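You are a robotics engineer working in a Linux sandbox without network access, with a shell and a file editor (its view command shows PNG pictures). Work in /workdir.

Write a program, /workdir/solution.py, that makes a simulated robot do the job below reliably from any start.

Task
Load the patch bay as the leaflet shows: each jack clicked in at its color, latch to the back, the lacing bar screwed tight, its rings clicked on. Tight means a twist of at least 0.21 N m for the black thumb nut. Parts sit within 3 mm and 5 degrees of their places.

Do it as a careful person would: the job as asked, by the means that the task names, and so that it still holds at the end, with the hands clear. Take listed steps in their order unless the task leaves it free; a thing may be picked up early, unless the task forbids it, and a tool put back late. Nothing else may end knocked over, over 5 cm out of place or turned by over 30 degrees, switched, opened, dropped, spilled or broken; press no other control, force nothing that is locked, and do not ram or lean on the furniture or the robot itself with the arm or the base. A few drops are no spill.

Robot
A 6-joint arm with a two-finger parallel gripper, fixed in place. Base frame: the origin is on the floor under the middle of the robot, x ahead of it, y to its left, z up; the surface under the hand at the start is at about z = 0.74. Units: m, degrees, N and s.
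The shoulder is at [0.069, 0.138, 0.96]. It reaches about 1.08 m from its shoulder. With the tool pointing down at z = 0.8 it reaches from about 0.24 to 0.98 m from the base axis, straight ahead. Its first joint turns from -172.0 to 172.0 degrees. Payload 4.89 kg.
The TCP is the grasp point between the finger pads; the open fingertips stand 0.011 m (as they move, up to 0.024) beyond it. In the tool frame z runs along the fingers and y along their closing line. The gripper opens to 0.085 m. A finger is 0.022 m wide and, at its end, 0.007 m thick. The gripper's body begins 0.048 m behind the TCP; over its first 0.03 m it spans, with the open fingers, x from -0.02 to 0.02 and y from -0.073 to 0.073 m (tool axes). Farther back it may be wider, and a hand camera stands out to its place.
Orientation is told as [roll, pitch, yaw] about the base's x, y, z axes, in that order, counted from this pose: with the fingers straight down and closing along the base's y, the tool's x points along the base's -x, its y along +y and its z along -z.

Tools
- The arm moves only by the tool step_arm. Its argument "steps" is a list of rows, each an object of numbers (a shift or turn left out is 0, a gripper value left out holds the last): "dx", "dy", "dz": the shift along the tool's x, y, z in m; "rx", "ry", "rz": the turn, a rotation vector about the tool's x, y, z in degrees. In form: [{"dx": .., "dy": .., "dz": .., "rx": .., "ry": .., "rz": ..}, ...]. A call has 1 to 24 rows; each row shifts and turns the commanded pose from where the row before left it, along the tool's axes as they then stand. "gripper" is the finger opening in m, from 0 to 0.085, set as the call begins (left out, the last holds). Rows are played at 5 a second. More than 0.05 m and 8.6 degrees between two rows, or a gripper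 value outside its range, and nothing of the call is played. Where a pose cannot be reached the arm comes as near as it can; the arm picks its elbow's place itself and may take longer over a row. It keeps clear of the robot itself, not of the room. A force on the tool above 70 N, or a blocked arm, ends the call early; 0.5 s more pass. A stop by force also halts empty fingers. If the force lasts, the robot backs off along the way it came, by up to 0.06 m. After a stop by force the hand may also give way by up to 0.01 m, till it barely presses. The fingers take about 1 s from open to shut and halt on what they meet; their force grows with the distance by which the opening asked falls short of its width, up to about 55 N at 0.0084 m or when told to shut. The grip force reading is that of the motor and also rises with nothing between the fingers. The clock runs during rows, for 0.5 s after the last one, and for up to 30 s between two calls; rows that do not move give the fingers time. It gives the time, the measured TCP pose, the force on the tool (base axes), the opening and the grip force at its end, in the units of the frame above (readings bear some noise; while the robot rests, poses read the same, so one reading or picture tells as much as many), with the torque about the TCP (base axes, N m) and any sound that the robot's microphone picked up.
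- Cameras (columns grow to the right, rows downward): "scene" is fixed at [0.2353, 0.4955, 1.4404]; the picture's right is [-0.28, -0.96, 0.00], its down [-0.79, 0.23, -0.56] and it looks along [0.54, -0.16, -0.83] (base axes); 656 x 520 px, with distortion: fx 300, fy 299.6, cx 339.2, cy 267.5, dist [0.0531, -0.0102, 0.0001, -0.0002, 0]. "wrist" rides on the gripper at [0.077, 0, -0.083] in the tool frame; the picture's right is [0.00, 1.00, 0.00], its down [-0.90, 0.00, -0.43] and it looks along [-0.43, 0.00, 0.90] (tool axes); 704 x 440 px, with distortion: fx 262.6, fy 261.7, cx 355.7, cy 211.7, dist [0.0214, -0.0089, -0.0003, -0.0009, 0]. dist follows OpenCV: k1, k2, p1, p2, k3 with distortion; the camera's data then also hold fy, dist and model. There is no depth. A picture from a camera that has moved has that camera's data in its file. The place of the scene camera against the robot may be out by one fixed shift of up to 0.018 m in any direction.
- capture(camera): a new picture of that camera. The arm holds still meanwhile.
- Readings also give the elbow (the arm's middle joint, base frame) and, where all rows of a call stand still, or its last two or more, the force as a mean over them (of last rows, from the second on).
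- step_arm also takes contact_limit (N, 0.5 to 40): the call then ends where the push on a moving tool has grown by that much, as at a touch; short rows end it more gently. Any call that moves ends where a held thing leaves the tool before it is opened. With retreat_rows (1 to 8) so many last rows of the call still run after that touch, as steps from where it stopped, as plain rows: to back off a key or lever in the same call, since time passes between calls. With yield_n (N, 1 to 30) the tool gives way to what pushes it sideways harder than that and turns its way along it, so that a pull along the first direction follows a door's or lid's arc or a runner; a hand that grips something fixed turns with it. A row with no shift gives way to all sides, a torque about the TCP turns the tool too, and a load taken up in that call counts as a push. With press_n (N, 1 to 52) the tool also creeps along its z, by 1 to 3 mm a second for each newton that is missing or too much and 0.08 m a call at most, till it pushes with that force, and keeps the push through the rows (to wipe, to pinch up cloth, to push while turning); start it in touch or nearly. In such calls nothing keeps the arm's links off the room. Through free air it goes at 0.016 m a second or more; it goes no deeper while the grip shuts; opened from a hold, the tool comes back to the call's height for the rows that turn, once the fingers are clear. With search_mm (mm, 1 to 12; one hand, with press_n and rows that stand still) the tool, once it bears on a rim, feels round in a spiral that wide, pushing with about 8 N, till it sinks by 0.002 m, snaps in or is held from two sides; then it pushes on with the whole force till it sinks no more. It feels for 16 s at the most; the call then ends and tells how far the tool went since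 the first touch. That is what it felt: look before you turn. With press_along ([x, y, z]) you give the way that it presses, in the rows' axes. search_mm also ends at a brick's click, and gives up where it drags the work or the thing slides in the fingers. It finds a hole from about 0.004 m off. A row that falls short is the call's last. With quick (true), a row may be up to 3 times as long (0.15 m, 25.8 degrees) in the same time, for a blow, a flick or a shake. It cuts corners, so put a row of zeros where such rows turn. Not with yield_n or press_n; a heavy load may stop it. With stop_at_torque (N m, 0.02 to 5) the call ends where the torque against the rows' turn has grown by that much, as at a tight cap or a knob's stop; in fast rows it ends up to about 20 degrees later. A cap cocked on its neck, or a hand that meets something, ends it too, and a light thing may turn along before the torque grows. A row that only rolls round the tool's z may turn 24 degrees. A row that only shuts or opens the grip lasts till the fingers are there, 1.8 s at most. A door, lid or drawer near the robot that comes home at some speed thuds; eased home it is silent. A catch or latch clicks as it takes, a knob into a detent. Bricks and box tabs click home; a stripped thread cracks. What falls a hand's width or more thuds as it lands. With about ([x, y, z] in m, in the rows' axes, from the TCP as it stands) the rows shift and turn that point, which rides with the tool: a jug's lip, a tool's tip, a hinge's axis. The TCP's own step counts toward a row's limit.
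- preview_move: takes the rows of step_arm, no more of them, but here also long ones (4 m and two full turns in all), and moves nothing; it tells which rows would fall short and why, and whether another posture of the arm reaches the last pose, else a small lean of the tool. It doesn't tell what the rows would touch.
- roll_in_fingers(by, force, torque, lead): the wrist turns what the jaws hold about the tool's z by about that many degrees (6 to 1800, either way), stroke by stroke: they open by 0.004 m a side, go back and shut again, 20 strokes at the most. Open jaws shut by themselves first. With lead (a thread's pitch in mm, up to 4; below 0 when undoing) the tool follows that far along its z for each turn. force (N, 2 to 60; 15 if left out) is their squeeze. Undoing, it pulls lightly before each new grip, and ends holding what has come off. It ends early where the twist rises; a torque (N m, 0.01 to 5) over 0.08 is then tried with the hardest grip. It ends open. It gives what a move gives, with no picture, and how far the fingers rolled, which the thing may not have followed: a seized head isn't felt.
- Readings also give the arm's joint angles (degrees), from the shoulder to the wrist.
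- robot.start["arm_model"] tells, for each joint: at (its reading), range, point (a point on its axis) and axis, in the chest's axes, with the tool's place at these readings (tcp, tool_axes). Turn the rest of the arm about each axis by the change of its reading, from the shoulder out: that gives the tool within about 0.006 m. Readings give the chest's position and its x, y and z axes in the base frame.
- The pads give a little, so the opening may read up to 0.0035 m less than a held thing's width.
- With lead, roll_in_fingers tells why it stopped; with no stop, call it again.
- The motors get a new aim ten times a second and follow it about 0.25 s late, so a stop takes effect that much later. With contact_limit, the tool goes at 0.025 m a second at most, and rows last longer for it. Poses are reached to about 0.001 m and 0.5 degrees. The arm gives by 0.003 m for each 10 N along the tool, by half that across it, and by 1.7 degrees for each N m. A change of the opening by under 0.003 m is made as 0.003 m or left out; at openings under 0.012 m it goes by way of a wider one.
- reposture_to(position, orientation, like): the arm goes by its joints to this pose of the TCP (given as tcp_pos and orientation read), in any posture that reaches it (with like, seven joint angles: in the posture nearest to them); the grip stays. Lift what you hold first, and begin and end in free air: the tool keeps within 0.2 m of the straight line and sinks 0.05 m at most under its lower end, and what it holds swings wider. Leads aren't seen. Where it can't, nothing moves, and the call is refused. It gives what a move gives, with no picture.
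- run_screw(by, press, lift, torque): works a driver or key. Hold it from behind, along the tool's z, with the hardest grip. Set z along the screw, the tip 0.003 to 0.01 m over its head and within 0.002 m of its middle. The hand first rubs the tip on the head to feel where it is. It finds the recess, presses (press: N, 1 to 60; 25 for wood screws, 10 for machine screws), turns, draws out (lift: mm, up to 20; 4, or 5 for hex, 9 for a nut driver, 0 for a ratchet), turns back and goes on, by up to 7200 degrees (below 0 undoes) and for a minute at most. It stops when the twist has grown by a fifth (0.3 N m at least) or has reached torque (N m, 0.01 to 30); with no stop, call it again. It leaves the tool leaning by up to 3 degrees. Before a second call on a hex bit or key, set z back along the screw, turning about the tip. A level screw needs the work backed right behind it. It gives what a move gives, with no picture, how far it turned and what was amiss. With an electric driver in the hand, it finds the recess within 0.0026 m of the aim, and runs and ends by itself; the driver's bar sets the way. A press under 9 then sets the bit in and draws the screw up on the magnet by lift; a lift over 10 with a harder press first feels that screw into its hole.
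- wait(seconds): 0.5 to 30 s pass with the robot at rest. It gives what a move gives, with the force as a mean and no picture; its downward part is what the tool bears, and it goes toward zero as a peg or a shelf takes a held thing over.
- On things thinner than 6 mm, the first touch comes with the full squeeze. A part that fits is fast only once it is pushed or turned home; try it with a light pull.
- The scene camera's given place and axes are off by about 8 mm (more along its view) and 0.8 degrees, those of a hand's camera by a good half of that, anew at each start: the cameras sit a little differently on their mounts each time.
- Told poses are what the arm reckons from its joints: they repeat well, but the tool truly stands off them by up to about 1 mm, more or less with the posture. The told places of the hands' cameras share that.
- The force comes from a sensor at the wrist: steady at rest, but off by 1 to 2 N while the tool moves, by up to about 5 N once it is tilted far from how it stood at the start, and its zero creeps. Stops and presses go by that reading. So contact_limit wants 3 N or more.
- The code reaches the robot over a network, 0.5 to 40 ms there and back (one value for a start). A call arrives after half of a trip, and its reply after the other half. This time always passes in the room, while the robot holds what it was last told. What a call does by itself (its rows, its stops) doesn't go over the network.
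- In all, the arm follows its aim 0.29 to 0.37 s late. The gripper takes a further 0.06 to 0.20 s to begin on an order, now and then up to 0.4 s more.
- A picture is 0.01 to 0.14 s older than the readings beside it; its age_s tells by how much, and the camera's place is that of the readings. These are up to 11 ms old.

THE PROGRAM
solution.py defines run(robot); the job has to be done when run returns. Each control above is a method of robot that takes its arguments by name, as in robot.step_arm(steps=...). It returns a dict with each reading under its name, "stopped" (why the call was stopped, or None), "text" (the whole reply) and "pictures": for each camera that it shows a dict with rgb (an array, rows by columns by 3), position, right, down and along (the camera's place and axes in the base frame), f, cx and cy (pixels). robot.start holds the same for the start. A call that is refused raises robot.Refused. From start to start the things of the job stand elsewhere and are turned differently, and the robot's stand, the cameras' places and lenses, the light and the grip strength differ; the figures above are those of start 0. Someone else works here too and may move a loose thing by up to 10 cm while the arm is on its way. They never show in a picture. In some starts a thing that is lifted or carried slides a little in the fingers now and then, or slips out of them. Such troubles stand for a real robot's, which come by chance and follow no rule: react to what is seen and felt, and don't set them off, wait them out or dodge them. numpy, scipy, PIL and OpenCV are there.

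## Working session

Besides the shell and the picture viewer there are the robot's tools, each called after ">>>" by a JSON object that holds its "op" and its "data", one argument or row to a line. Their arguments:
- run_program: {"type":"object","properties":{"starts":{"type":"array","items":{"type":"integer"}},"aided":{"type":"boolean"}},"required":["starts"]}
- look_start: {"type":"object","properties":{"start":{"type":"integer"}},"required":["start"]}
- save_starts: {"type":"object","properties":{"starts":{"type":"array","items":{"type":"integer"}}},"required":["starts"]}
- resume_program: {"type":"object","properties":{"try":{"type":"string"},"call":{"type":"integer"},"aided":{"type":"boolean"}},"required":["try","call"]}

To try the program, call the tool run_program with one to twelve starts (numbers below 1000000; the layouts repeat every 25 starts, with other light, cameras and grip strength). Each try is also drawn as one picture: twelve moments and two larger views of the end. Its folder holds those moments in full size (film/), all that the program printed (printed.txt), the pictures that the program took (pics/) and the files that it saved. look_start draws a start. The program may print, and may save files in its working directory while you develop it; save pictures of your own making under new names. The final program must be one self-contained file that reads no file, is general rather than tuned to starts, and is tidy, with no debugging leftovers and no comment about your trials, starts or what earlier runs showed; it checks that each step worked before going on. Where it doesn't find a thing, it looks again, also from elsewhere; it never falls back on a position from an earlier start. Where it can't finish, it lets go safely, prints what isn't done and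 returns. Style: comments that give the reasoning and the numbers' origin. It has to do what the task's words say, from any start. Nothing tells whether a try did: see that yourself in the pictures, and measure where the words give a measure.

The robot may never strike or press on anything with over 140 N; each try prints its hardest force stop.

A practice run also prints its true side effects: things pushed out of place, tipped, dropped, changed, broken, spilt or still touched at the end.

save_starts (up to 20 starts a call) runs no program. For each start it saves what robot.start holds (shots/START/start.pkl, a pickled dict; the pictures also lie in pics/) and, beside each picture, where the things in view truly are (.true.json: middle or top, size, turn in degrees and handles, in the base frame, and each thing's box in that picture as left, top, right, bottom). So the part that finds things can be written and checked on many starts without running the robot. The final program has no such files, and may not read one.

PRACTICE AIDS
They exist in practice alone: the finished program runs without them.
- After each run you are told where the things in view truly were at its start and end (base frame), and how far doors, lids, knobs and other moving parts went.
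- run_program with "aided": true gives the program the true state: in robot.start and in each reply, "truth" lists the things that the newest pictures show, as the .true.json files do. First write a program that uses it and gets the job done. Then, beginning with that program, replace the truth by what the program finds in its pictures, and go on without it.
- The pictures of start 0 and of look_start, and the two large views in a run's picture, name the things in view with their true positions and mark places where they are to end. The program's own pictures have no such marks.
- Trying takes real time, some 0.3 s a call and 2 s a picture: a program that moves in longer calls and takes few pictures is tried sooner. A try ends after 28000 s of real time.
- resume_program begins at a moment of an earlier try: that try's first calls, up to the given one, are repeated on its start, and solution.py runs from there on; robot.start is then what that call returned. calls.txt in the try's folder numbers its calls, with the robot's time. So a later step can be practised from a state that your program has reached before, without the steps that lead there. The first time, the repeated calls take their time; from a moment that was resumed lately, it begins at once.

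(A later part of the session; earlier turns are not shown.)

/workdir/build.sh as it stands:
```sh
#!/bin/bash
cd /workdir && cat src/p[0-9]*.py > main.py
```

```bash
cd /workdir; cat src/p5_bench.py
```

```text
# ------------------------------------------------------------------------- what is on the table

# The colour that gives a part away, and the kinds that it may then be. Pale and dark come last,
# as the coloured parts have pale and dark spots of their own. A nut's top can shine palely.
CLUES = [("blue", ["blue"]), ("red", ["red"]), ("green", ["green"]), ("orange", ["ring"]),
         ("pale", ["cream", "spacer", "nut"]), ("yellow", ["yellow"]), ("dark", ["nut"])]
GOOD_MATCH = 0.6    # true parts overlap their outlines by 0.7 to 0.95
BAR_SCORE = 1.6     # of 2 for a band that is all pale with all wood round it


def patches(view, mask, height):
    """The middles of those patches in a mask that could be parts; it takes them out of the mask."""
    while mask.any():
        depth = cv2.distanceTransform(np.uint8(grown(mask, 1)), cv2.DIST_L2, 3) * mask
        if depth.max() < 3:     # only slivers are left
            return
        centre, pixels = np.array(cv2.minMaxLoc(depth)[3]), np.argwhere(mask)[:, ::-1]
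        grain = view.pixel_size(view.on_plane(centre, height))
        for _ in range(3):      # drift to the middle of what lies within a part's size
            near = pixels[np.linalg.norm(pixels - centre, axis=1) < max(27 / grain, 8)]
            centre = near.mean(0)
        mask[near[:, 1], near[:, 0]] = False
        sight = view.camera.origin - view.on_plane(centre, height)
        # From more than 52 degrees off plumb, a standing and a lying part look alike.
        if len(near) * grain ** 2 > 90 and math.hypot(*sight[:2]) < 1.3 * sight[2]:
            yield centre


class Bench:
    """What is known of the table and of the things on it."""

    def __init__(self, panel, views, colours=()):
        self.panel, self.floor, self.colours = panel, panel.origin[2], colours
        self.loose, self.fitted = [], []
        self.mirages = []       # where a table leg, or a thing on the panel, has passed for a part
        self.phantoms = []      # places on the panel where the fingers have shut on nothing
        self.edge = table_edge(views, panel)
        score, leaflet = max((spot_leaflet(view, panel) for view in views), key=lambda f: f[0])
        if score < 2.1:     # of 3 for a sheet that is all white
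            raise Trouble("the leaflet does not show")
        # A wall stands along that edge of the table which lies behind the panel.
        angle = cv2.minAreaRect(self.edge)[2]
        axes = turn(UP, panel.yaw + (angle - panel.yaw + 45) % 90 - 45)
        wall = Frame(axes, axes[:, 1] * (self.edge[:, 0] @ axes[:2, 1]).max() + self.floor * UP)
        self.leaflet = leaflet @ LEAFLET[0], LEAFLET[1]
        self.fixtures = [(panel, corners) for corners in (BOARD, PLATE, *STUD_BOXES)] + [
            self.leaflet, (wall, box(1500, (0, 500), (0, 1500)))]

    def inside(self, place):
        """How far inside the table's edge a place lies."""
        return cv2.pointPolygonTest(self.edge, (float(place[0]), float(place[1])), True)

    def lacking(self, name):
        """How many parts of a kind are neither fitted nor on the list; below 0 if too many are."""
        return KINDS[name][2] - sum(part.name == name for part in self.loose + self.fitted)

    def gaps(self, points, without=None):
        """Each point's distance from the nearest thing, all taken as boxes; below 0 inside one."""
        solids = self.fixtures + [p.solid for p in self.loose + self.fitted if p is not without]
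        return np.min([distances(solid, points) for solid in solids], axis=0)

    def off_board(self, points):
        return distances((self.panel, BOARD), points).min()

    def usable(self, view):
        """The pixels in which small parts on the table can be told from everything else."""
        grain = view.pixel_size(view.on_plane((view.size[0] / 2, view.rows / 2), self.floor))
        # What is grey and wider than any part is the floor or the wall.
        wide = cv2.morphologyEx(np.uint8(view.shares["pale"] + view.shares["dark"] > 0.5),
                                cv2.MORPH_OPEN, np.ones((int(42 / grain) | 1,) * 2))
        solids = [(self.panel, STRIP)] + self.fixtures[1:-1] + [p.solid for p in self.fitted] + [
            part.solid for part in self.loose if part.astray or part.name == "bar"]
        return view.clear & ~view.covered([f @ c for f, c in solids]) & (grown(wide, 2) == 0)

    def notice(self, view):
        """Updates the small parts on the table from a view, and gives those that it shows well."""
        clear, seen = self.usable(view), []
        usable = clear.copy()
        known = [p for p in self.loose if p.name != "bar" and not p.astray and view.shows(p.middle)]
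        areas = {part: view.covered([part.points]) for part in known}
        for part in known:
            others = sum((areas[p] & ~areas[part] for p in known if p is not part), 0) > 0
            outline = Outline(view, part.name, part.middle, usable & np.logical_not(others))
            gain = part.coarseness / view.coarseness(part.middle)
            if outline.bare(part.frame):
                self.loose.remove(part)
            elif gain < 0.8:        # an earlier view has shown it better
                usable &= ~areas[part]
            elif (gain < 1.3 or part.placed) and view.shows(part.points):
                frame = outline.refine(part.frame)
                if part.placed:     # a hidden latch may have given a wrong idea of how it lies
                    fresh = outline.search(part.middle, self.floor)
                    frame = fresh if outline.cost(fresh) < 0.8 * outline.cost(frame) else frame
                if outline.match(frame) > GOOD_MATCH + (-0.1 if part.placed else 0.12):
                    part.frame, part.coarseness = frame, view.coarseness(part.middle)
                    usable &= ~view.covered([part.points])
                    seen.append(part)
        for colour, names in CLUES:
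            names = [n for n in names if sum(p.name == n for p in self.fitted) < KINDS[n][2]]
            left = (view.shares[colour] > 0.5) & usable
            for pixel in patches(view, left, self.floor + 10) if names else ():
                if part := self.identify(view, names, view.on_plane(pixel, self.floor + 10), usable):
                    usable &= ~view.covered([part.points])
                    left &= usable
                    rivals = [p for p in self.loose if p.name != "bar" and not p.astray and (
                        level_distance(p.middle, part.middle) < 16
                        or distances(p.solid, part.middle) < 4)]
                    if all(part.coarseness < 1.25 * p.coarseness for p in rivals):
                        self.loose = [p for p in self.loose if p not in rivals] + [part]
                        seen.append(part)
        for part in seen:
            if part.name == "nut" and part.frame.axes[2, 2] > 0.5 and part.coarseness < 1.1:
                part.frame = nut_frame(Outline(view, "nut", part.middle, clear), part, self.floor)
        return seen

    def identify(self, view, names, place, usable):
        """The part of one of these kinds that best fits the picture near a place, if any does."""
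        coarseness, best, least = view.coarseness(place), None, GOOD_MATCH
        if self.inside(place) < -15 or coarseness > 1 and any(
                level_distance(place, mirage) < 30 for mirage in self.mirages):
            return None
        for name in names:
            outline = Outline(view, name, place, usable)
            part = Part(name, outline.search(place, self.floor), coarseness)
            # Things beyond the edge have the floor on most sides; the hull is 10 mm too small.
            on_table = self.inside(part.middle) > -7 or outline.surrounded(part.frame) > 0.45
            if on_table and outline.match(part.frame) > least and view.shows(part.points) \
                    and self.off_board(part.points) > -1 - 2 * coarseness:
                best, least = part, outline.match(part.frame)
        return best

    def unexplained(self, view, name):
        """The pixels in which no known thing has the colour of this kind of part."""
        colour = KINDS[name][1]
        solids = [p.points for p in self.loose + self.fitted if KINDS[p.name][1] == colour]
        solids += [self.panel @ (CELL + x * X)
                   for x, cell in zip(CELLS, self.colours) if KINDS[cell][1] == colour]
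        explained = view.covered(solids + [self.leaflet[0] @ self.leaflet[1]])
        if colour == "dark":        # so is the plate, where the bar does not hide it
            bars = [part.points for part in self.fitted if part.name == "bar"]
            explained |= view.covered([self.panel @ PLATE]) & ~view.covered(bars, margin=0)
        return view.clear & ~explained

    def strays(self, view, name):
        """The pixels at which a part of this kind may be lying on or next to the panel."""
        left = view.shares[KINDS[name][1].replace("pale", "white")] > 0.5
        # Screw heads and studs are under 9 mm wide, and parts at least 15.
        size = 10 / view.pixel_size(view.on_plane((view.size[0] / 2, view.rows / 2), self.floor + 30))
        left = cv2.morphologyEx(np.uint8(left & self.unexplained(view, name)), cv2.MORPH_OPEN,
                                cv2.getStructuringElement(cv2.MORPH_ELLIPSE, (round(size),) * 2))
        return [pixel for pixel in patches(view, left > 0, self.floor + PLATE_TOP)
                if self.off_board([view.on_plane(pixel, self.floor + z) - z * UP
                                   for z in (12, PLATE_TOP, BAR_TOP)]) < 40]

    def locate(self, name, views):
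        """A part on or next to the panel, from two views, which tell how high it lies."""
        for pixels in itertools.product(*(self.strays(view, name) for view in views)):
            ends = sights(views, pixels, self.floor)
            apart = np.linalg.norm(ends[:, 0] - ends[:, 1], axis=1)
            if apart.min() > 9:     # the two rays do not meet
                continue
            place = ends[apart.argmin()].mean(0)
            outlines = [Outline(view, name, place, self.unexplained(view, name)) for view in views]
            frames = [one.refine(one.search(place, place[2] - 10), np.eye(3), np.eye(3), [other])
                      for one, other in (outlines, outlines[::-1])]
            frame = min(frames, key=lambda frame: sum(o.cost(frame) for o in outlines))
            note("locate", place.round(), [round(o.match(frame), 2) for o in outlines], (self.panel.inverse() @ (frame @ KINDS[name][0].middle)).round(1), frame.axes[:, 2].round(2))
            part = Part(name, frame, astray=True)
            if min(outline.match(frame) for outline in outlines) > GOOD_MATCH - 0.1 \
                    and sum(level_distance(part.middle, p) < 15 for p in self.phantoms) < 2:
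                return part
        return None

    def notice_bar(self, views):
        """Sets the bar's rough place from the view that shows it best."""
        self.loose = [part for part in self.loose if part.name != "bar"]
        fits = []
        for view in views:
            plane = Frame(origin=view.on_plane((view.size[0] / 2, view.rows / 2), self.floor))
            _, frame = spot_bar(view, plane, 260, range(0, 180, 3))
            fits.append(spot_bar(view, frame, 20, np.arange(-2, 2.1, 0.5)))
        score, frame = max(fits, key=lambda fit: fit[0])
        if score > BAR_SCORE:
            self.loose.append(Part("bar", frame))


# ------------------------------------------------------------------------------------ planning

APPROACH = 45       # the last stretch to a grasp is felt; from there the tips clear the tallest part
NEEDS = (3, 1, -2)  # room that a grasp is to have, if it can; the last uses up the hand's margin
CRUISE = 52         # hand and load cross the table this high, over any part that has been moved


@dataclass(eq=False)
class Grasp:
    purpose: str        # "fit" the part, "stand" it up, or just "shift" it to a better place
    pose: np.ndarray
    width: float
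    held: Part          # the part in the tool's frame
    tilt: float         # the hand's pitch when it lets go
    bank: float = 0     # and its roll
    drawback: float = 0
    opening: int = 0
    end: np.ndarray = None      # the pose in which it lets go

    @property
    def way(self):
        return [backed(self.pose, distance) for distance in (0, 8, 16, 30, APPROACH)]


class Planner:
    """Finds grasps, free spots and routes that keep clear of what is on the bench."""

    def __init__(self, arm, bench):
        self.arm, self.bench = arm, bench
        self.failed = []        # poses of grasps that did not work; others are tried before them

    def room(self, poses, opening, load=None, without=None, height=1):
        """The least gap that arm, hand and load keep; -inf if out of reach or below that height."""
        hand, centres, radii = hand_model(round(opening)), [], []
        for pose in poses:
            links, tool = self.arm.links(pose), tool_frame(pose)
            if links is None:
                return -math.inf
            centres += [tool @ hand[:, :3], links[:, :3]]
            radii += [hand[:, 3], links[:, 3]]
            if load:        # it may touch down, and its box may reach lower than it does itself
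                cargo = tool @ load.frame @ load.shape.lattice
                cargo[:, 2] = np.maximum(cargo[:, 2], (tool @ load.points)[:, 2].min())
                centres.append(cargo)
                radii.append(np.full(len(cargo), -2))
        centres, radii = np.vstack(centres), np.concatenate(radii)
        if (centres[:, 2] - radii).min() < self.bench.floor + height:
            return -math.inf
        return (self.bench.gaps(centres, without) - np.maximum(radii, 0)).min()

    def route(self, goal, load):
        """Poses from the hand's to a goal: straight if it is near, else up, across and down."""
        start, opening = self.arm.pose, self.arm.opening
        need = min(12, self.room([start], opening, load) - 1, self.room([goal], opening, load) - 1)
        if np.linalg.norm((goal - start)[:3]) < 80 and np.linalg.norm((goal - start)[3:]) < 25 \
                and self.room(between([start, goal], 8, 3), opening, load) > max(need, 1):
            return [goal]
        for level in self.bench.floor + np.arange(60, 400, 20):
            for slack in (0, 60, 150):
                # Nothing overhangs, so straight up is safe; the arm may have to draw in, though.
                ends = [self.raised(pose, level, slack) for pose in (start, goal)]
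                across = self.arm.swing(*ends)
                climbs = [between([pose, end], 15, 5) for pose, end in zip((start, goal), ends)
                          if level_distance(pose, end) > 1]
                if self.room(between([across[0], *across], 20, 6), opening, load, height=CRUISE) > 14 \
                        and all(self.room(climb, opening, load) > max(need, 3) for climb in climbs):
                    # The arm follows late and would cut the corners, so it dwells in them.
                    up, down = (3 * int(np.abs(end - pose).max() > 1) for pose, end in zip((start, goal), ends))
                    return across[:1] * up + across[1:-1] + across[-1:] * down + [goal]
        raise Trouble("there is no free way for the hand")

    def raised(self, pose, level, slack):
        """The pose lifted to a level, and moved towards the middle of the arm's reach as needed."""
        radius, azimuth = self.arm.radius(pose), self.arm.azimuth(pose)
        for step in range(slack, slack + 200, 10):
            lifted = self.arm.around(radius + np.clip(600 - radius, -step, step), azimuth,
                                     max(pose[2], level), *pose[3:])
            if not self.arm.lean(lifted) and self.arm.links(lifted) is not None:
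                break
        return lifted

    def viewpoint(self, point, distance, yaw, pitch):
        """The pose from which a point shows in the middle of the rows above the fingertips."""
        sight = self.arm.camera + distance * turn(Y, -13) @ UP
        return self.arm.unwound(pose_at(point - tool_axes(yaw, pitch) @ sight, yaw, pitch))

    def grasps(self, part, purpose, thorough=False):
        """The grasps that serve a purpose, whether or not there is room for them."""
        shape, axes, lying = part.shape, part.frame.axes, part.uprightness == 0
        if purpose != "shift" and (part.astray or (purpose == "fit") != (part.uprightness == 1)):
            return
        across = bearing(np.cross(axes[:, 2], UP) if lying else axes[:, 1])
        # Where room is short, a part is shifted askew or by one end; if astray, also by its top.
        anyhow = purpose == "shift" and (thorough or part.astray)
        step = 15 if anyhow or not (shape.period or lying) else 90 if purpose == "shift" else 180
        pitches = {"fit": (0,), "stand": (45, -45, 37, -37, 53, -53, 32, 58),
                   "shift": (0, 15, -15, 30, -30, 45, -45, 23, 37)}[purpose]
        slides = (0, 0.22, -0.22) if anyhow else (0,)
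        pitches, lifts = (pitches[:5], (0, 6, 12)) if part.astray else (pitches, (0,))
        for yaw, pitch, slide, lift in itertools.product(np.arange(0, 360, step) + across + 90,
                                                         pitches, slides, lifts):
            line, tilt = heading(yaw + 90), pitch
            if purpose == "stand":      # a turn about the closing line; there is room for a quarter
                droop = math.degrees(math.atan2(axes[:, 2] @ heading(yaw), axes[2, 2]))
                tilt -= np.clip(droop, -90, 90) if lying else math.copysign(90, pitch)
            length, width, height = np.ptp(part.points @ turn(UP, yaw), axis=0)
            # The fingertips' middle: its lower corner keeps 2 mm off the table, and a tilted
            # hand holds 3 mm short so that the other corner clears the table after the turn.
            rise = lift + max(2 + PAD_HALF * abs(math.sin(math.radians(pitch))),
                              shape.tip * (part.uprightness == 1))
            if abs(tilt) > 60 or width > 50 or lift and rise > height - 6:
                continue
            tips = part.frame @ np.r_[shape.middle[:2], shape.waist]
            tips += line * ((part.middle - tips) @ line)
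            tips += (3 * np.sign(pitch) + slide * length) * heading(yaw)
            tips[2] = part.points[:, 2].min() + rise
            pose = self.arm.unwound(backed(pose_at(tips, yaw, pitch), fingertip(width)))
            held = Part(part.name, tool_frame(pose).inverse() @ part.frame, astray=part.astray)
            # In mm of room: 5 degrees of tilt cost 1, as does a camera that hangs low.
            drawback = abs(abs(pitch) - 45 * (purpose == "stand")) / 5 + (pitch < 0) \
                + 12 * abs(slide) + lift / 3 + width / 3 * anyhow
            yield Grasp(purpose, pose, width, held, tilt, drawback=drawback)

    def righting_grasps(self, bar):
        """Grasps by the middle of a fallen bar, with the turns of the hand that set it level."""
        # On its side it is held by the top 5 mm, so that in a roll its lower edge comes down before
        # the lower finger does. Once rolled by 36 degrees, it falls on its foot.
        width, rise = (2 * BAR.high[1], -1) if bar.uprightness else (BAR.high[2], BAR.high[1] - 5)
        for yaw in bearing(bar.frame.axes[:, 0]) + np.array([0, 180]):
            pose = self.arm.unwound(pose_at(bar.middle + (rise + fingertip(width)) * UP, yaw))
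            held = Part(bar.name, tool_frame(pose).inverse() @ bar.frame)
            along, across, _ = bar.frame.axes[:, 2] @ turn(UP, yaw)
            yield Grasp("stand", pose, width, held, -math.degrees(math.asin(along)), 45 * round(across))

    def open_grasps(self, part, purpose, need):
        """Those grasps that have room, each with the widest opening that has; the best first."""
        found = []
        fallen = part.name == "bar" and part.astray
        for grasp in self.righting_grasps(part) if fallen else self.grasps(part, purpose, need < 3):
            if self.arm.lean(shifted(grasp.pose, 10 * UP)):
                continue
            for play in (6, 3.5, 2):
                grasp.opening = round(grasp.width + 2 * play)
                room = self.room(grasp.way, grasp.opening, without=part)
                if room >= need:
                    repeats = sum(np.abs(grasp.pose - pose).max() < 6 for pose in self.failed)
                    grasp.drawback += 10 * repeats - min(room, 6) - play \
                        + abs(grasp.pose[3] - self.arm.pose[3]) / 60
                    found.append(grasp)
                if room >= need or room < need - 8:
                    break
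        return sorted(found, key=lambda grasp: grasp.drawback)

    def fitting(self, held, goal, yaw):
        """The pose that brings a held part to its goal with room, nearest to a yaw; or None."""
        if held.frame.axes[2, 2] > -0.9:        # it is not upright in a hand that points down
            return None
        poses, opening = [], np.ptp(held.points[:, 1]) + 7
        for angle in range(0, 360, held.shape.period or 30):
            tool = goal @ Frame(turn(UP, angle)) @ held.frame.inverse()
            pose = self.arm.unwound(pose_at(tool.origin, tool.yaw))
            if self.room([shifted(pose, d * UP) for d in (0, 15, 30, 60)], opening) > 1:
                poses.append(pose)
        return min(poses, key=lambda pose: abs(pose[3] - yaw), default=None)

    def free_spot(self, grasp, goal, part=None):
        """A pose in which to let go on the table, so that the part can be taken further from there."""
        bench, held = self.bench, grasp.held
        spots = bench.panel @ np.array([(x, y, 10) for x in range(-700, 701, 20) for y in range(-400, 301, 20)])
        gaps = bench.gaps(spots, without=part)
        costs = [(level_distance(spot, grasp.pose) + 0.5 * level_distance(spot, goal.origin) - 4 * min(gap, 65), spot)
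                 for spot, gap in zip(spots, gaps)
                 if gap > 40 and 420 < self.arm.radius(spot) < 820 and bench.inside(spot) > 60
                 and (grasp.purpose == "stand" or level_distance(spot, grasp.pose) > 60)]
        for _, spot in sorted(costs, key=lambda cost: cost[0])[:300:3]:
            yaws = self.arm.azimuth(spot) - 10 + np.arange(-150, 151, 30)
            for yaw in sorted(yaws, key=lambda yaw: abs(yaw - grasp.pose[3])):
                axes = tool_axes(yaw, grasp.tilt, grasp.bank)
                laid = Part(held.name, resting(held.shape, axes @ held.frame.axes, spot, bench.floor))
                # A rolled hand's lower finger opens down on to the table; it feels the last 5 mm.
                place = laid.frame.origin - axes @ held.frame.origin + 5 * bool(grasp.bank) * UP
                pose = pose_at(place, yaw, grasp.tilt, grasp.bank)
                if self.room([pose, shifted(pose, 40 * UP)], grasp.width + 12, held, part) > 12 \
                        and self.room([backed(pose, APPROACH)], grasp.width + 12, None, part) > 12 \
                        and min(map(bench.inside, laid.frame @ held.shape.corners)) > 10 \
                        and (grasp.bank or self.leads_on(laid, part)):
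                    return pose
        return None

    def leads_on(self, laid, part):
        """Whether a part that is laid down like this can be stood up or fitted next."""
        purpose = "fit" if laid.uprightness == 1 else "stand"
        return any(self.room(grasp.way, grasp.width + 12, without=part) > 8
                   for grasp in self.grasps(laid, purpose) if grasp.pose[4] in (0, 45))

    def drag_way(self, part):
        """Poses between which the shut fingertips can draw a part into the open; or None."""
        top = np.r_[part.middle[:2], part.points[:, 2].max() + fingertip(0)]
        body, ways = part.frame @ part.shape.lattice, []
        for angle, yaw in itertools.product(range(0, 360, 45), range(0, 360, 90)):
            shift = 50 * heading(self.bench.panel.yaw + angle)
            start = self.arm.unwound(pose_at(top + shift / 15, self.bench.panel.yaw + yaw))
            ends = [start, shifted(start, shift)]
            room = self.room([backed(start, APPROACH), start, *between(ends, 10, 5)], 0, None, part)
            gaps = [self.bench.gaps(body + share * shift, part).min() for share in (0, 0.3, 0.6, 1)]
            if room > 0 and min(gaps) > gaps[0] - 2 and self.bench.inside(top + shift) > 40:
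                ways.append((gaps[-1] + min(room, 8), ends))
        return max(ways, key=lambda way: way[0])[1] if ways else None

    def plan(self, part, goal, need, purposes=("fit", "stand", "shift")):
        """The grasp that gets a part furthest towards its goal, with the pose that it ends in."""
        for purpose in purposes:
            for grasp in self.open_grasps(part, purpose, need)[:4]:
                grasp.end = self.fitting(grasp.held, goal, grasp.pose[3]) if grasp.purpose == "fit" \
                    else self.free_spot(grasp, goal, part)
                if grasp.end is not None:
                    return grasp
        return None
```

```bash
cd /workdir; sed -n 1,300p src/p6_job.py
```

```text
# ------------------------------------------------------------------------------------- the job

TABLE = 740     # the table's height as the task gives it; the calibration then measures it
HIGH = 1095     # TCP height for looking round; the leaflets reach up to about 1000
LEFTMOST = 122  # further round to the left, the arm falls short of a pose at that height
STROKE = 300    # what the last joint can turn in one go, with 25 degrees to spare at each end
HOLDING = 5     # shut fingers read 0, and no part is thinner than a ring's loop
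LEAD = 1.0      # the studs are M6
THREAD = 6.1    # how far a nut still has to go once its first turn has caught


class Job:
    def __init__(self, robot):
        self.robot, self.arm = robot, Arm(robot)
        self.mount, self.wood = Frame(), None
        self.bench = self.planner = None
        self.held = None        # the part in the hand, in the tool's frame
        self.missed = None      # the part that was lost or not found, where it was last known
        self.attempt = 0        # of the present step; each looks from somewhere else

    # Getting to know the place

    def picture(self):
        picture = self.robot.capture(camera="wrist")["pictures"]["wrist"]
        view = View(picture, self.arm.measured, self.arm.width, self.mount)
        if self.wood is None:
            self.wood = wood_colour([view])
        view.sort_colours(self.wood)
        return view

    def look_from_above(self, radius, azimuth, pitch):
        arm, azimuth = self.arm, min(azimuth + 12 * (self.attempt % 2), LEFTMOST)
        pose = arm.around(radius, azimuth, HIGH, azimuth, pitch)
        if self.planner:
            self.travel(pose)
        else:
            above = at_height(arm.pose, HIGH)
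            arm.move(above, *arm.swing(above, pose)[1:], settle=2)
        return self.picture()

    def find_panel(self):
        """Looks to both sides of where the hand starts, ever further out."""
        middle = self.arm.azimuth(self.arm.pose)
        for radius, step in itertools.product((560, 680), (0, 1, -1, 2, -2, 3, -3)):
            view = self.look_from_above(radius, middle + 24 * step, -8)
            view.sort_colours(wood_colour([view]))
            if panel := spot_panel(view, TABLE):
                return panel
        raise Trouble("the panel does not show anywhere")

    def survey(self, panel):
        """Two rings of views that cover all the table within reach."""
        middle, steps = self.arm.azimuth(panel.origin), np.arange(-48, 49, 24)
        if self.arm.azimuth(self.arm.pose) > middle:
            steps = -steps
        for radius, pitch, order in ((500, 0, steps), (730, -18, steps[::-1])):
            for step in order:
                yield self.look_from_above(radius, middle + step, pitch)

    def study_strip(self, panel):
        """Views of the strip. Turning shows the camera's sideways offset, tilting its height."""
        views = []
        for x, yaw, pitch, distance in (
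                (0, 0, 5, 200), (0, 0, 25, 200), (0, 0, -20, 230), (-150, 0, 5, 200),
                (-80, -90, 0, 250), (60, -80, 20, 250), (150, 0, 5, 200), (80, 90, 0, 250),
                (-60, 80, 20, 250), (0, 40, 0, 260)):
            pose = self.planner.viewpoint(panel @ (x, 0, STRIP_TOP), distance + 15 * self.attempt,
                                          panel.yaw + 90 + yaw, pitch)
            if self.planner.room([pose], self.arm.opening, height=CRUISE) > 20:
                self.travel(pose)
                views.append(self.picture())
        return views

    def get_bearings(self):
        """Finds panel, table and leaflet, calibrates the camera, and lists the loose parts."""
        panel = self.find_panel()
        views = list(self.survey(panel))
        self.wood = wood_colour(views)
        for view in views:
            view.sort_colours(self.wood)
        self.planner = Planner(self.arm, Bench(panel, views))
        close = self.study_strip(panel)
        for _ in range(2):      # the second round starts from the true height and mount
            self.mount, panel = calibrate(close, spot_panel(close[0], panel.origin[2]) or panel)
        colours = strip_colours(close[0], panel)
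        if not colours:
            raise Trouble("the colour strip cannot be read")
        for view in views:
            view.set_mount(self.mount)
        self.bench = self.planner.bench = Bench(panel, views, colours)
        self.bench.notice_bar(views)
        for view in views + close:
            self.bench.notice(view)

    # Looking for parts

    def look_at(self, point, distance, yaws=None):
        """A view of a place, with as little turning and tilting of the hand as will do; or None."""
        arm, yaw = self.arm, self.arm.pose[3] + 70 * (self.attempt > 1)
        yaws = yaw + np.arange(0, 360, 30) if yaws is None else yaws
        for pitch, extra in ((5, 0), (5, 40), (-12, 20), (-12, 70), (-25, 60), (-32, 140)):
            poses = [self.planner.viewpoint(point, distance + extra, way, pitch) for way in yaws]
            for pose in sorted(poses, key=lambda pose: abs(wrap(pose[3] - yaw))):
                if self.planner.room([pose], arm.opening, self.held, height=CRUISE) > 15:
                    self.travel(pose)
                    return self.picture()
        return None

    def search_panel(self, name, near):
        """Looks for a part that has fallen on or against the panel."""
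        bench, panel = self.bench, self.bench.panel
        if name == "bar":
            if bar := self.examine_bar(Part(name, panel @ Frame(origin=(0, STUD_Y, 50)))):
                bench.loose.append(bar)
            return
        yaws = panel.yaw + np.array([90, -90])
        height = BAR_SEAT if any(part.name == "bar" for part in bench.fitted) else PLATE_TOP
        places = [panel @ (x, PORT_Y, height) for x in (-150, 0, 150)]
        for place in sorted(places, key=lambda place: level_distance(place, near)):
            view = self.look_at(place, 200, yaws)
            for pixel in bench.strays(view, name)[:2] if view else ():
                spot = view.on_plane(pixel, place[2])
                pair = [self.look_at(spot + x * panel.axes[:, 0], 160, yaws) for x in (-45, 45)]
                if all(pair) and (part := bench.locate(name, pair)):
                    bench.loose.append(part)
                    return

    def search(self, name, near=None):
        """Looks ever more thoroughly for the parts of a kind that are not on the list."""
        bench = self.bench

        def take_in(view):
            if view:
                bench.notice_bar([view]) if name == "bar" else bench.notice(view)

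        def stages():
            # A shove carries a part 100 mm, and one that is dropped bounces about as far.
            if near is not None:
                yield take_in(self.look_at(near, 330))
                if bench.off_board(near) < 100:
                    yield self.search_panel(name, near)
            for part in list(bench.loose):      # from afar, one kind can pass for another
                if bench.lacking(part.name) < 0 and part in bench.loose:
                    part.coarseness = math.inf
                    yield take_in(self.look_at(part.middle, 170))
            for view in self.survey(bench.panel):
                yield take_in(view)
            yield self.search_panel(name, bench.panel.origin)
            for y, x in itertools.product((-140, 130, -10), range(-600, 601, 200)):
                place = bench.panel @ (x, y, 0)
                if bench.inside(place) > 0 and self.arm.radius(place) < 1100:
                    yield take_in(self.look_at(place, 280))

        for _ in stages():
            if bench.lacking(name) <= 0:
                break
        note("sought", name, bench.lacking(name))

    def examine(self, part, grasp):
        """Looks closely at a part before it is taken. Gives it as it then shows, or None."""
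        def found(view):
            return view and next((p for p in self.bench.notice(view)
                                  if level_distance(p.middle, place) < 16), None)

        place, seen, pose = part.middle, None, backed(grasp.pose, 70)
        if part.astray:     # it has only just been located
            return part
        if part.name == "bar":
            seen = self.examine_bar(part)
        else:
            # From just behind the grasp it shows between the fingers, unless the camera hangs low.
            opening = round(grasp.width + 12)
            if grasp.pose[4] > -10 and self.attempt < 2 and self.planner.room([pose], opening) > 8:
                self.open(opening)
                self.travel(pose)
                seen = found(self.picture())
            seen = seen or found(self.look_at(place, 150))
        if not seen:
            self.bench.loose = [p for p in self.bench.loose if p is not part]
            if self.bench.inside(place) < 10 or self.bench.off_board(place) < 40:
                self.bench.mirages.append(place)
            self.missed = part
        return seen

    def examine_bar(self, bar):
        """Looks at the bar till it is clear how it lies. Gives it as it then shows, or None."""
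        bench = self.bench
        if self.find_holes(bar, 210):
            return bar
        yaws = bar.frame.yaw + np.array([90, -90])
        views = [self.look_at(bar.middle + y * bar.frame.axes[:, 1], 260, yaws) for y in (-45, 45)]
        score, bar.frame = locate_bar(views, bar.frame, bench.floor) if all(views) else (0, bar.frame)
        note("bar", round(score, 2), (self.bench.panel.inverse() @ bar.middle).round(1), round(wrap(bar.frame.yaw - self.bench.panel.yaw), 1), bar.frame.axes[2, 0].round(2))
        if score < BAR_SCORE - 0.15:
            return None
        if bar.points[:, 2].max() < bench.floor + 20:       # on the board its top is 23 mm high
            bar.frame = resting(BAR, turn(UP, bar.frame.yaw), bar.middle, bench.floor)
            if self.find_holes(bar, 280) or self.find_holes(bar, 230):
                return bar
            # With no holes and pips on top, a fall has left it on its side.
            roll = -math.copysign(90, sum(pip_side(view, bar.frame) for view in views))
            bar.frame = resting(BAR, bar.frame.axes @ turn(X, roll), bar.middle, bench.floor)
        bar.astray = True
        return bar

    def find_holes(self, bar, distance):
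        """Sets the frame of a bar on the table from its holes, which have to meet the studs."""
        view = self.look_at(bar.middle, distance, bar.frame.yaw + np.array([90, -90]))
        if not view:
            return False
        level = resting(BAR, bar.frame.axes, bar.middle, self.bench.floor)
        _, rough = spot_bar(view, spot_bar(view, level, 120, range(-15, 16))[1], 10, (-0.5, 0, 0.5))
        holes = dark_dots(view, rough, STUDS, BAR.high[2], 3.7)
        pips = dark_dots(view, rough, PIPS, BAR.high[2], 2.5)
        note("holes", len(holes), len(pips))
        if len(holes) < 2 or len(pips) < 2 or abs(level_distance(*holes) - np.ptp(STUDS)) > 3:
            return False
        bar.frame = Frame(turn(UP, bearing(holes[1] - holes[0])), np.mean(holes, 0) - BAR.high[2] * UP)
        return True

    def check_grip(self):
        """Fits the held jack in a picture, which tells which end is up and where its latch is."""
        view, held = self.picture(), self.held
        outline = Outline(view, held.name, view.tool @ held.middle, view.clear, doubt=1)
        # The latch holds the jack's body 3 mm off one pad, and that gap shows plainly.
        ways = [held.frame, *(held.frame.turned(axis, 180, held.middle) for axis in (UP, X, Y))]
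        costs = [outline.cost(outline.refine(view.tool @ way, view.tool.axes.T[:1], ()))
                 for way in ways]
        note("grip", held.name, np.round(costs))
        held.frame = ways[np.argmin(np.multiply(costs, (1, 1.1, 1.3, 1.3)))]    # the first is likeliest

    # Moving and handling

    def travel(self, pose):
        self.arm.move(*self.planner.route(pose, self.held), settle=2)

    def open(self, opening):
        if abs(self.arm.width - opening) > 2.5:     # the gripper makes no smaller changes
            self.arm.grip(opening)

    def over(self, pose):
        """How high the hand stands over a pose."""
        return self.arm.measured.origin[2] - pose[2]

    def pick(self, part, grasp):
        arm = self.arm
        self.open(grasp.opening)
        self.travel(backed(grasp.pose, APPROACH))
        blocked = arm.feel(grasp.pose, 8)
        if blocked and part.astray and self.over(grasp.pose) < 4:   # that is what it lies on
            blocked = arm.move(backed(arm.pose, 2))
        # The pads centre the part and square it; the other ways it stays where it lay.
        lag = (arm.measured.inverse() @ grasp.pose[:3]) * (1, 0, 1)
        width = 0 if blocked else arm.grip(0)
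        note("pick", part.name, grasp.purpose, grasp.pose.round(1), grasp.opening, "width", round(width, 1), lag.round(1))
        self.bench.loose.remove(part)
        # The pads give a little, and the nut's flutes differ by 2 mm.
        true = abs(width - grasp.width) < 2.5 and not part.astray
        if true or HOLDING < width < grasp.opening - 1 and grasp.purpose != "fit":
            self.held = Part(part.name, grasp.held.frame.moved(lag), placed=true, astray=part.astray)
            if part.astray:
                self.planner.failed.append(grasp.pose)      # till it has come free
                self.work_free()
                self.planner.failed.pop()
            return
        self.open(grasp.opening)
        arm.move(backed(arm.pose, APPROACH), step=15)
        self.planner.failed.append(grasp.pose)
        if part.astray:
            self.missed = part
            self.bench.phantoms += [part.middle] * (not blocked and width < HOLDING)
        else:
            self.bench.loose.append(Part(part.name, part.frame))    # to be looked at afresh
        raise Trouble("the fingers met something on their way" if blocked else
                      f"the grip is {width:.1f} mm wide, not {grasp.width:.1f}")

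    def work_free(self):
        """Lifts the held part gently till it is over the studs, and lets go if it is caught."""
        arm, held = self.arm, self.held
        rise = self.bench.floor + STUD_TIP - (arm.measured @ held.points)[:, 2].min()
        if rise > 0 and arm.feel(self.planner.raised(arm.pose, arm.pose[2] + rise, 0), 15):
            self.missed = Part(held.name, arm.measured @ held.frame)
            self.let_go(3.5)
            raise Trouble("the part is caught on something")

    def drag(self, part):
        """Draws a part out of a tight place by pressing on its top."""
        arm, way = self.arm, self.planner.drag_way(part)
        note("drag", part.name, way and np.round(way))
        if way:
            self.open(0)
            self.travel(backed(way[0], APPROACH))
            if arm.feel(backed(way[0], -6), 6):
                arm.move(at_height(way[1], arm.pose[2]), step=5, contact_limit=25)

    def let_go(self, play):
        """Opens by so much to each side, and draws back along the fingers."""
        self.arm.grip(self.arm.width + 2 * play)
```

```bash
cd /workdir; sed -n 300,560p src/p6_job.py; cat devrun.py; cat x_bar.py
```

```text
        self.arm.grip(self.arm.width + 2 * play)
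        self.held = None
        self.arm.move(backed(self.arm.pose, APPROACH), step=15, settle=0)

    def put(self, pose, wary=True):
        """Sets the held part down on the table, feeling for anything that has been moved there."""
        held = self.held
        self.travel(shifted(pose, 30 * UP))
        self.arm.move(shifted(pose, -12 * UP), step=5, contact_limit=4)
        gap, frame = self.over(pose), self.arm.measured @ held.frame
        note("put", pose.round(1), round(gap, 1))
        if wary and gap > 14 + 8 * held.astray:      # the lowest part is 15 mm high
            raise Trouble("something is in the way of putting a part down")
        # One that is nearly upright falls on its foot; one that was astray settles as it will.
        axes = turn(UP, frame.yaw) @ held.shape.rests[0] if held.astray else \
            turn(UP, frame.yaw) if frame.axes[2, 2] > 0.9 else frame.axes
        frame = resting(held.shape, axes, frame @ held.shape.middle, self.bench.floor)
        # A part that has slid in the fingers touches early, and may have turned as well.
        self.bench.loose.append(Part(held.name, frame, placed=held.placed and abs(gap) < 2.5))
        self.let_go(6)

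    def put_back(self):
        """Looks at the table, and sets the held part down on a free spot."""
        arm, bench = self.arm, self.bench
        self.travel(at_height(arm.pose, max(arm.pose[2], bench.floor + 170)))
        view = self.picture()
        view.clear &= ~view.covered([view.tool @ self.held.points], margin=25)
        bench.notice(view)
        grasp = Grasp("shift", arm.pose, arm.width, self.held, arm.pose[4])
        pose = self.planner.free_spot(grasp, bench.panel)
        if pose is None:
            raise Trouble("there is no free spot to put a part down")
        self.put(pose, wary=False)      # an early touch now means that the part hangs low

    def choose(self, name, goal):
        """The part to take next for a kind, and its grasp: one of that kind, or one in the way."""
        bench, plan = self.bench, self.planner.plan
        if missed := self.missed:
            # A table leg that has passed for such a part from afar must not end the search.
            bench.loose = [p for p in bench.loose if p.name != missed.name or p.coarseness < 1
                           or bench.inside(p.middle) > 10]
            if bench.lacking(missed.name) > 0:
                self.search(missed.name, np.r_[missed.middle[:2], bench.floor])
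            self.missed = None
        if not any(part.name == name for part in bench.loose):
            self.search(name)
        # What has fallen on the panel comes first, and what may be a table leg comes last.
        parts = sorted((part for part in bench.loose if part.name == name or part.astray),
                       key=lambda part: (not part.astray, bench.inside(part.middle) < 10,
                                         level_distance(part.middle, self.arm.pose)))
        if not parts:
            raise Missing("no such part shows anywhere")
        for need, part in itertools.product(NEEDS, parts[:1] if parts[0].astray else parts):
            if grasp := plan(part, goal, need):
                return part, grasp
        near = sorted(bench.loose, key=lambda part: level_distance(part.middle, parts[0].middle))
        for part in near[1:4]:
            if level_distance(part.middle, parts[0].middle) < 120 \
                    and (grasp := plan(part, goal, 1, ("shift",))):
                return part, grasp
        bench.loose.remove(parts[0])
        self.missed = parts[0]
        self.drag(parts[0])
        raise Trouble("there was no room to take the part")

    def fetch(self, name, goal):
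        """Gets a part into the grip that it is fitted in, and gives the pose that fits it."""
        plan = self.planner.plan
        for _ in range(8):
            part, grasp = self.choose(name, goal)
            purposes = ("fit", "stand", "shift") if part.name == name else ("shift",)
            part = self.examine(part, grasp)
            if part is None or part.name != grasp.held.name:
                continue
            grasp = next(filter(None, (plan(part, goal, need, purposes) for need in NEEDS)), None)
            if grasp is None:
                continue
            self.pick(part, grasp)
            if grasp.purpose != "fit":
                self.put(grasp.end)
                continue
            self.arm.move(shifted(self.arm.pose, 40 * UP), step=20)
            if name in JACK_ORDER:
                self.check_grip()
            if (pose := self.planner.fitting(self.held, goal, grasp.pose[3])) is not None:
                return pose
            self.put_back()
        raise Trouble("the part could not be brought into the right grip")

    # Fitting

    def lower(self, pose, entry):
        """Feels down from above where the part would first touch; gives the height that is left."""
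        self.travel(shifted(pose, (entry + 15) * UP))      # it may have slid down in the fingers
        hover(self)
        self.arm.feel(shifted(pose, -3 * UP), 4)
        note("touch", round(self.over(pose), 1), (self.bench.panel.inverse() @ self.arm.measured.origin).round(1))
        return self.over(pose)

    def holds_fast(self):
        """Takes off the push, and tries the part with a light pull."""
        self.arm.press(2, rows=5)
        return self.arm.feel(shifted(self.arm.pose, 6 * UP), 4)

    def click_in(self, name, goal, entry):
        """Feels a jack into its port, or a ring on to the bar, and presses it home."""
        arm, pose = self.arm, self.fetch(name, goal)
        for attempt in range(4):
            if attempt == 2 and name in JACK_ORDER:
                # A port is keyed, so the latch may be on the other side after all.
                self.held.frame = self.held.frame.turned(UP, 180, self.held.middle)
                if (pose := self.planner.fitting(self.held, goal, pose[3])) is None:
                    break
            if self.lower(pose, entry) > entry + 4:
                raise Trouble("the part meets something above its place")
            clicked = arm.press(25, search_mm=3)
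            note("search", clicked, round(self.over(pose), 1), (self.bench.panel.inverse() @ self.arm.measured.origin).round(1))
            for force in (38, 50):      # push fits need up to 45 N; that is safe once it has entered
                if not clicked and self.over(pose) < entry - 2.5:
                    clicked = arm.press(force, rows=5)
                    note("press", force, clicked, round(self.over(pose), 1))
            arm.press(2, rows=5)
            if self.over(pose) < entry - 3 if clicked else self.over(pose) < 2 and self.holds_fast():
                return self.let_go(3.5)
            arm.move(at_height(arm.pose, pose[2] + entry + 8), step=5)
        raise Trouble("the part did not click in")

    def slide_on(self, name, goal, entry):
        """Lowers a spacer or the bar over the studs, down to its seat."""
        arm, pose = self.arm, self.fetch(name, goal)
        gap = self.lower(pose, entry)
        for _ in range(3):
            if gap > 3:
                arm.press(10, search_mm=2.5)
                arm.press(2, rows=4)
                arm.feel(at_height(arm.pose, pose[2] - 3), 4)
                gap = self.over(pose)
                note("slide", round(gap, 1), (self.bench.panel.inverse() @ self.arm.measured.origin).round(1))
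        if gap > 3:
            raise Trouble("the part does not go down over the stud")
        self.let_go(4)

    def screw_on(self, name, goal, entry):
        """Starts a nut on its stud, runs it down in long strokes and tightens it."""
        arm, pose = self.arm, self.fetch(name, goal)
        first = pose_at(pose, arm.azimuth(pose) - 10 + STROKE / 2)
        self.lower(first, entry)
        arm.press(8, search_mm=2)
        # It is turned under a light push, and not let go, until the thread has caught.
        arm.roll(STROKE, press_n=6)
        note("caught", round(self.over(pose), 1))
        if not self.holds_fast():
            raise Trouble("the nut's thread did not catch")
        self.held, height = None, THREAD
        for _ in range(12):     # it needs 7 or 8 strokes
            arm.grip(37)
            arm.roll(arm.pose[3] - first[3])
            arm.move(shifted(first, max(height, 0) * UP))
            if abs(arm.grip(0) - 27) > 3:
                raise Missing("the nut is no longer on its stud")
            jammed = arm.roll(STROKE, LEAD, stop_at_torque=0.1)
            height -= LEAD * (first[3] - arm.pose[3]) / 360
            note("stroke", jammed, round(height, 1), round(self.over(pose), 1), arm.reply["force"], arm.reply["torque"])
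            if jammed and height < 2.5 and self.tighten():
                return arm.move(backed(arm.pose, APPROACH), step=15)
        raise Missing("the nut does not come tight on the bar")

    def tighten(self):
        """Twists the nut to 0.32 N m, which is 0.21 and the 0.1 by which a reading may be off."""
        arm = self.arm
        arm.grip(37)
        arm.roll(arm.pose[3] - arm.azimuth(arm.pose))
        arm.reply = self.robot.roll_in_fingers(by=90, force=30, torque=0.32, lead=LEAD)
        arm.aim, arm.opening = arm.measured, round(arm.width)
        arm.adopt()
        note("tighten", arm.reply["stopped"], arm.reply.get("fingers rolled"), arm.width)
        return "rose to the torque" in (arm.reply["stopped"] or "")

    # The steps

    def recover(self):
        """Gets clear after a trouble; a part that is still in the hand goes back on the table."""
        arm = self.arm
        arm.adopt()
        if self.held and arm.grip(0) > HOLDING:
            self.work_free()
            return self.put_back()
        if self.held:
            self.held, self.missed = None, Part(self.held.name, arm.measured @ self.held.frame)
        if self.bench and arm.pose[2] < self.bench.floor + 150:
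            arm.move(backed(arm.pose, APPROACH), step=15, contact_limit=15)
        self.open(max(arm.width, 35))

    def persist(self, title, action, *arguments):
        """Tries a step till it has worked."""
        for self.attempt in range(8):
            try:
                if self.attempt:
                    self.recover()
                return action(*arguments)
            except (Trouble, self.robot.Refused) as trouble:
                print(f"{title}: {trouble}; trying again")
        raise Missing("it failed eight times")

    def steps(self):
        """The leaflet's steps in order: title, method, kind, place, and how far it has to go in."""
        for name in JACK_ORDER:
            for port, x in enumerate(CELLS):
                if self.bench.colours[port] == name:
                    yield (f"{name} jack in port {port + 1}", self.click_in, name,
                           (x, PORT_Y, JACK_SEAT), PORT_RIM - JACK_SEAT)
        for name, method, seat, top, xs in (
                ("spacer", self.slide_on, PLATE_TOP, STUD_TIP, STUDS),
                ("bar", self.slide_on, BAR_SEAT, STUD_TIP, (0,)),
                ("nut", self.screw_on, BAR_TOP, STUD_TIP, STUDS),
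                ("ring", self.click_in, RING_SEAT, BAR_TOP, PIPS)):
            for number, x in enumerate(xs, 1):
                yield f"{name} {number} of {len(xs)}", method, name, (x, STUD_Y, seat), top - seat

    def install(self, title, method, name, place, entry):
        goal = self.bench.panel @ Frame(origin=place)
        self.persist(title, method, name, goal, entry)
        self.bench.fitted.append(Part(name, goal))

    def withdraw(self):
        """Leaves nothing in the hand, and lifts it clear of the work."""
        arm = self.arm
        if self.held:
            self.persist("letting go", self.recover)
        if self.bench:
            self.open(max(arm.width, 35))
            self.travel(self.planner.raised(pose_at(arm.pose, arm.pose[3]), self.bench.floor + 250, 0))


def note(*a):
    pass


def hover(job):
    pass


def run(robot):
    job, left = Job(robot), ["finding the panel", "all of the leaflet's steps"]
    try:
        job.persist(left[0], job.get_bearings)
        steps = list(job.steps())
        left = [step[0] for step in steps]
        for step in steps:
            job.install(*step)
            left.pop(0)
        print("Done: all jacks and rings clicked in, and both nuts are tight.")
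    except Missing as reason:
        print(f"Stopped at {left[0]}: {reason}. Not done: {', '.join(left)}.")
    try:
        job.withdraw()
    except (Trouble, Missing, robot.Refused) as reason:
        print(f"The hand could not be drawn clear: {reason}.")
import pickle, time, numpy as np, traceback, os, json, resource
import main as M
np.set_printoptions(suppress=True,linewidth=200)
CFG=json.load(open('/workdir/cfg.json'))
CFG.update(CFG.get('per',{}).get(os.getcwd().split('start')[-1],{}))
class Rob:
    def __init__(s,r): s.r=r; s.start=r.start; s.Refused=r.Refused; s.n=0; s.last=r.start
    def __getattr__(s,k):
        f=getattr(s.r,k)
        def g(**kw):
            r=f(**kw); s.n+=1; s.last=r
            if k!='capture':
                LOG.write(f"   #{s.n} {k} {len(kw.get('steps',[]))} { {a:b for a,b in kw.items() if a!='steps'} } t={r['time']} {r['tcp_pos']} {r['orientation']} F={r['force']} w={r['width']} {r['stopped'] or ''} {r.get('heard') or ''}\n"); LOG.flush()
            return r
        return g
LOG=open('log.txt','w')
def run(robot):
    r=Rob(robot); t=time.time()
    def note(*a):
        print(f'[{r.n}]',*a,file=LOG); LOG.flush()
    M.note=note
    M.print=lambda *a:(note('!!',*a),CFG.get('quiet') or print(f'[{r.n}]',*[str(x)[:90] for x in a]))
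    def picture(job):
        rep=job.robot.capture(camera='wrist'); p=rep['pictures']['wrist']
        pickle.dump((p,job.arm.measured,job.arm.width,job.held,job.bench and job.bench.loose,rep.get('truth'),job.bench and job.bench.fitted),open('V%04d.pkl'%r.n,'wb'))
        v=M.View(p,job.arm.measured,job.arm.width,job.mount)
        if job.wood is None: job.wood=M.wood_colour([v])
        v.sort_colours(job.wood); return v
    M.Job.picture=picture
    drops={}
    def hover(job):
        d=drops.pop('now',None)
        if d is not None:      # practice only: let the part fall from a chosen place over the panel
            a=job.arm; P=job.bench.panel
            a.move(M.shifted(a.pose,(0,0,d[2]))); a.move(M.shifted(a.pose,P.axes@(d[0],d[1],0))+(0,0,0,d[3],0,0),settle=3)
            note('forced drop',job.held.name,(P.inverse()@a.pose[:3]).round()); a.grip(a.width+10); a.grip(0); raise M.Trouble('forced drop')
    M.hover=hover
    travel0=M.Job.travel
    def travel(job,pose):
        if drops.get('n',0)>0 and job.held and np.linalg.norm(pose[:3]-job.arm.pose[:3])>60 and job.bench.off_board(pose[:3]*(1,1,0)+(0,0,job.bench.floor+6))<0:
            drops['n']-=1; a=job.arm
            way=M.between([a.pose,*job.planner.route(pose,job.held)],10,7)
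            far=[np.linalg.norm(p[:3]-pose[:3]) for p in way]; want=rng.uniform(*CFG.get('far',(10,140)))
            i=int(np.argmin([abs(f-want) for f in far])); a.move(*way[:i+1][::-1][::3][::-1],settle=2)
            note('forced drop',job.held.name,(job.bench.panel.inverse()@a.pose[:3]).round()); a.grip(a.width+10); a.grip(0); raise M.Trouble('forced drop')
        return travel0(job,pose)
    M.Job.travel=travel
    if CFG.get('resume'): r.start=pickle.load(open('/workdir/shots/0/start.pkl','rb'))
    job=M.Job(r)
    try:
        k0=0
        if CFG.get('resume'):
            d=pickle.load(open(CFG['resume'],'rb')); k0=d['k']; r.n=d['n']
            job.mount,job.wood,job.bench=d['s'][:3]; job.arm.__dict__.update(d['arm']); job.planner=M.Planner(job.arm,job.bench)
            if CFG.get('lost'):
                a=job.arm; a.reply=robot.start; a.aim=a.measured; a.opening=round(a.width); a.adopt(); r.n=CFG['lost'][1]
                job.bench.loose=pickle.load(open(CFG['lost'][2],'rb'))[4]; job.held=M.Part(CFG['lost'][0],M.Frame(np.diag([-1,1,-1]),(0,0,28))); job.recover()
        else: job.persist('bearings',job.get_bearings)
        b=job.bench
        note('bearings',b.panel.origin.round(1),round(b.panel.yaw,2),job.mount.origin.round(1),''.join(c[0] for c in b.colours),{k:-b.lacking(k) for k in M.KINDS if b.lacking(k)})
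        if CFG.get('exp'):
            exec(open('/workdir/'+CFG['exp']).read(),dict(vars(M),job=job,note=note,r=r,CFG=CFG)); return
        rng=np.random.default_rng(int(abs(job.mount.origin[0])*1000)+CFG.get('seed',0))
        for k,step in enumerate(job.steps()):
            if k<k0: continue
            pickle.dump(dict(k=k,n=r.n,s=(job.mount,job.wood,job.bench),arm={a:b for a,b in job.arm.__dict__.items() if a!='robot'}),open('K%02d_%d.pkl'%(k,r.n),'wb'))
            if k>=CFG.get('stop',99): break
            if str(k) in CFG.get('drop',{}): drops['now']=CFG['drop'][str(k)]
            elif k in CFG.get('random',[]): drops['now']=[rng.uniform(-30,30),rng.uniform(-35,25),rng.uniform(18,30),rng.uniform(-15,15)] if rng.random()<0.75 else [0,0,0,0]
            drops['n']=CFG.get('times',{}).get(str(k),0)
            note('== step',k,step[2],'t',job.arm.reply['time'],'real',round(time.time()-t))
            job.install(*step)
        job.withdraw()
        print('done',r.n,round(time.time()-t),resource.getrusage(resource.RUSAGE_SELF).ru_maxrss//1024,'MB')
    except Exception: print(traceback.format_exc()[-250:]); traceback.print_exc(file=LOG); LOG.flush()
steps=list(job.steps())
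for s in steps[12:14]: job.install(*s)
b=job.bench; P=b.panel; a=job.arm; goal=P@Frame(origin=(0,STUD_Y,BAR_SEAT))
rng=np.random.default_rng(int(abs(job.mount.origin[0])*1000)+CFG.get('seed',0))
def true():
    job.picture(); T=r.last.get('truth') or []
    T=T['things'] if isinstance(T,dict) else T
    for t in T:
        if t['name']=='lacing bar': note('TRUE',(P.inverse()@(1000*np.array(t.get('centre') or t.get('middle')))).round(1),t.get('size'))
for i in range(CFG.get('n',4)):
    pose=job.persist('bar',job.fetch,'bar',goal); note('== step',i,'bar')
    end=shifted(pose,(37*UP))
    way=between([a.pose,*job.planner.route(end,job.held)],4,2)
    way=[p for p in way if (P.inverse()@p[:3])[1]<100]
    k=rng.integers(len(way)); job.travel(way[k])
    note('forced drop bar',(P.inverse()@(a.measured@job.held.middle)).round()); a.grip(a.width+10); a.grip(0)
    job.recover(); true()
job.install(*steps[14]); job.withdraw(); print('done')
```

```bash
cd /workdir; ./build.sh; cat solution.py; cat lg.py; ls runs | tail -20; cat t31.py; nproc; free -g; df -h /workdir | tail -1
```

```text
import sys; sys.path.insert(0,'/workdir')
from devrun import run
# lg.py run [from step] : condensed log
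import sys,re,glob
for run in sorted(glob.glob('runs/'+sys.argv[1]+'*')):
    L=[l.strip() for l in open(run+'/log.txt') if not l.startswith('   #')]
    steps=[]; 
    for l in L:
        if '== step' in l or not steps: steps.append([])
        steps[-1].append(l)
    print('##',run[5:],'steps',len(steps)-1,L[-1][:60])
    for s in steps:
        if not any('!!' in l or 'forced' in l or 'Error' in l or 'Missing' in l for l in s): continue
        out=[]
        for l in s:
            w=l.split()
            if len(w)<2: continue
            if w[1]=='==': out.append(f'{w[0]}STEP {w[3]} {w[4]}')
            elif w[1]=='pick': out.append(f'{w[0]}{w[2][:2]}.{w[3]} '+re.search(r'width (\S+)',l)[1])
            elif w[1]=='!!':
                t=l.split(': ',1)[1].replace('; trying again','')
                if t!='forced drop': out.append('!!'+('DROP' if 'left the tool' in t else t[:44]))
            elif w[1]=='forced': out.append(w[0]+'FD'+re.sub(r'\.|\s+',' ',l[l.rindex('['):]).replace('  ',' '))
            elif w[1]=='locate': out.append(w[0]+'loc'+re.sub(r'\s+',' ',l.split(']',2)[2]))
            elif w[1] in('TRUE','bar','holes','drag'): out.append(re.sub(r'\s+',' ',l.split(' ',1)[1])[:48])
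            elif w[1]=='sought': out.append(f'{w[0]}S{w[3]}')
            elif w[0].startswith('main.') or 'Error' in w[0]: out.append(l[:80])
        print('  ',' '.join(out)[:int(sys.argv[2]) if len(sys.argv)>2 else 520])
031_start39
031_start41
032_start34
033_start34
034_start38
035_start33
036_start27
036_start40
036_start42
036_start43
036_start44
036_start50
036_start51
037_start0
037_start2
038_start0
038_start15
038_start18
038_start2
038_start7
from t30 import *
import sys
for run in sys.argv[1:]:
    mount,wood,b=setup(run); P=b.panel
    print(run,[l.split('TRUE')[1][:22] for l in open(f'runs/{run}/log.txt') if 'TRUE' in l])
    for ns,l in pairs(run)[:9]:
        V=[loadV(f'runs/{run}/V%04d.pkl'%n,mount,wood) for n in ns]
        c=np.mean([v.on_plane((355,120),b.floor+30) for v in V],0)
        s,f=locate_bar(V,Frame(turn(UP,V[0].tool.yaw+90),c),b.floor)
        print('  ',ns,round(s,2),(P.inverse()@(f@(0,0,11))).round(1),round(wrap(f.yaw-P.yaw+90)%180-90,1),f.axes[2,0].round(2))
2
               total        used        free      shared  buff/cache   available
Mem:               3           0           3           0           0           3
Swap:              0           0           0
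/dev/vda        252G  8.9G   73G  11% /
```

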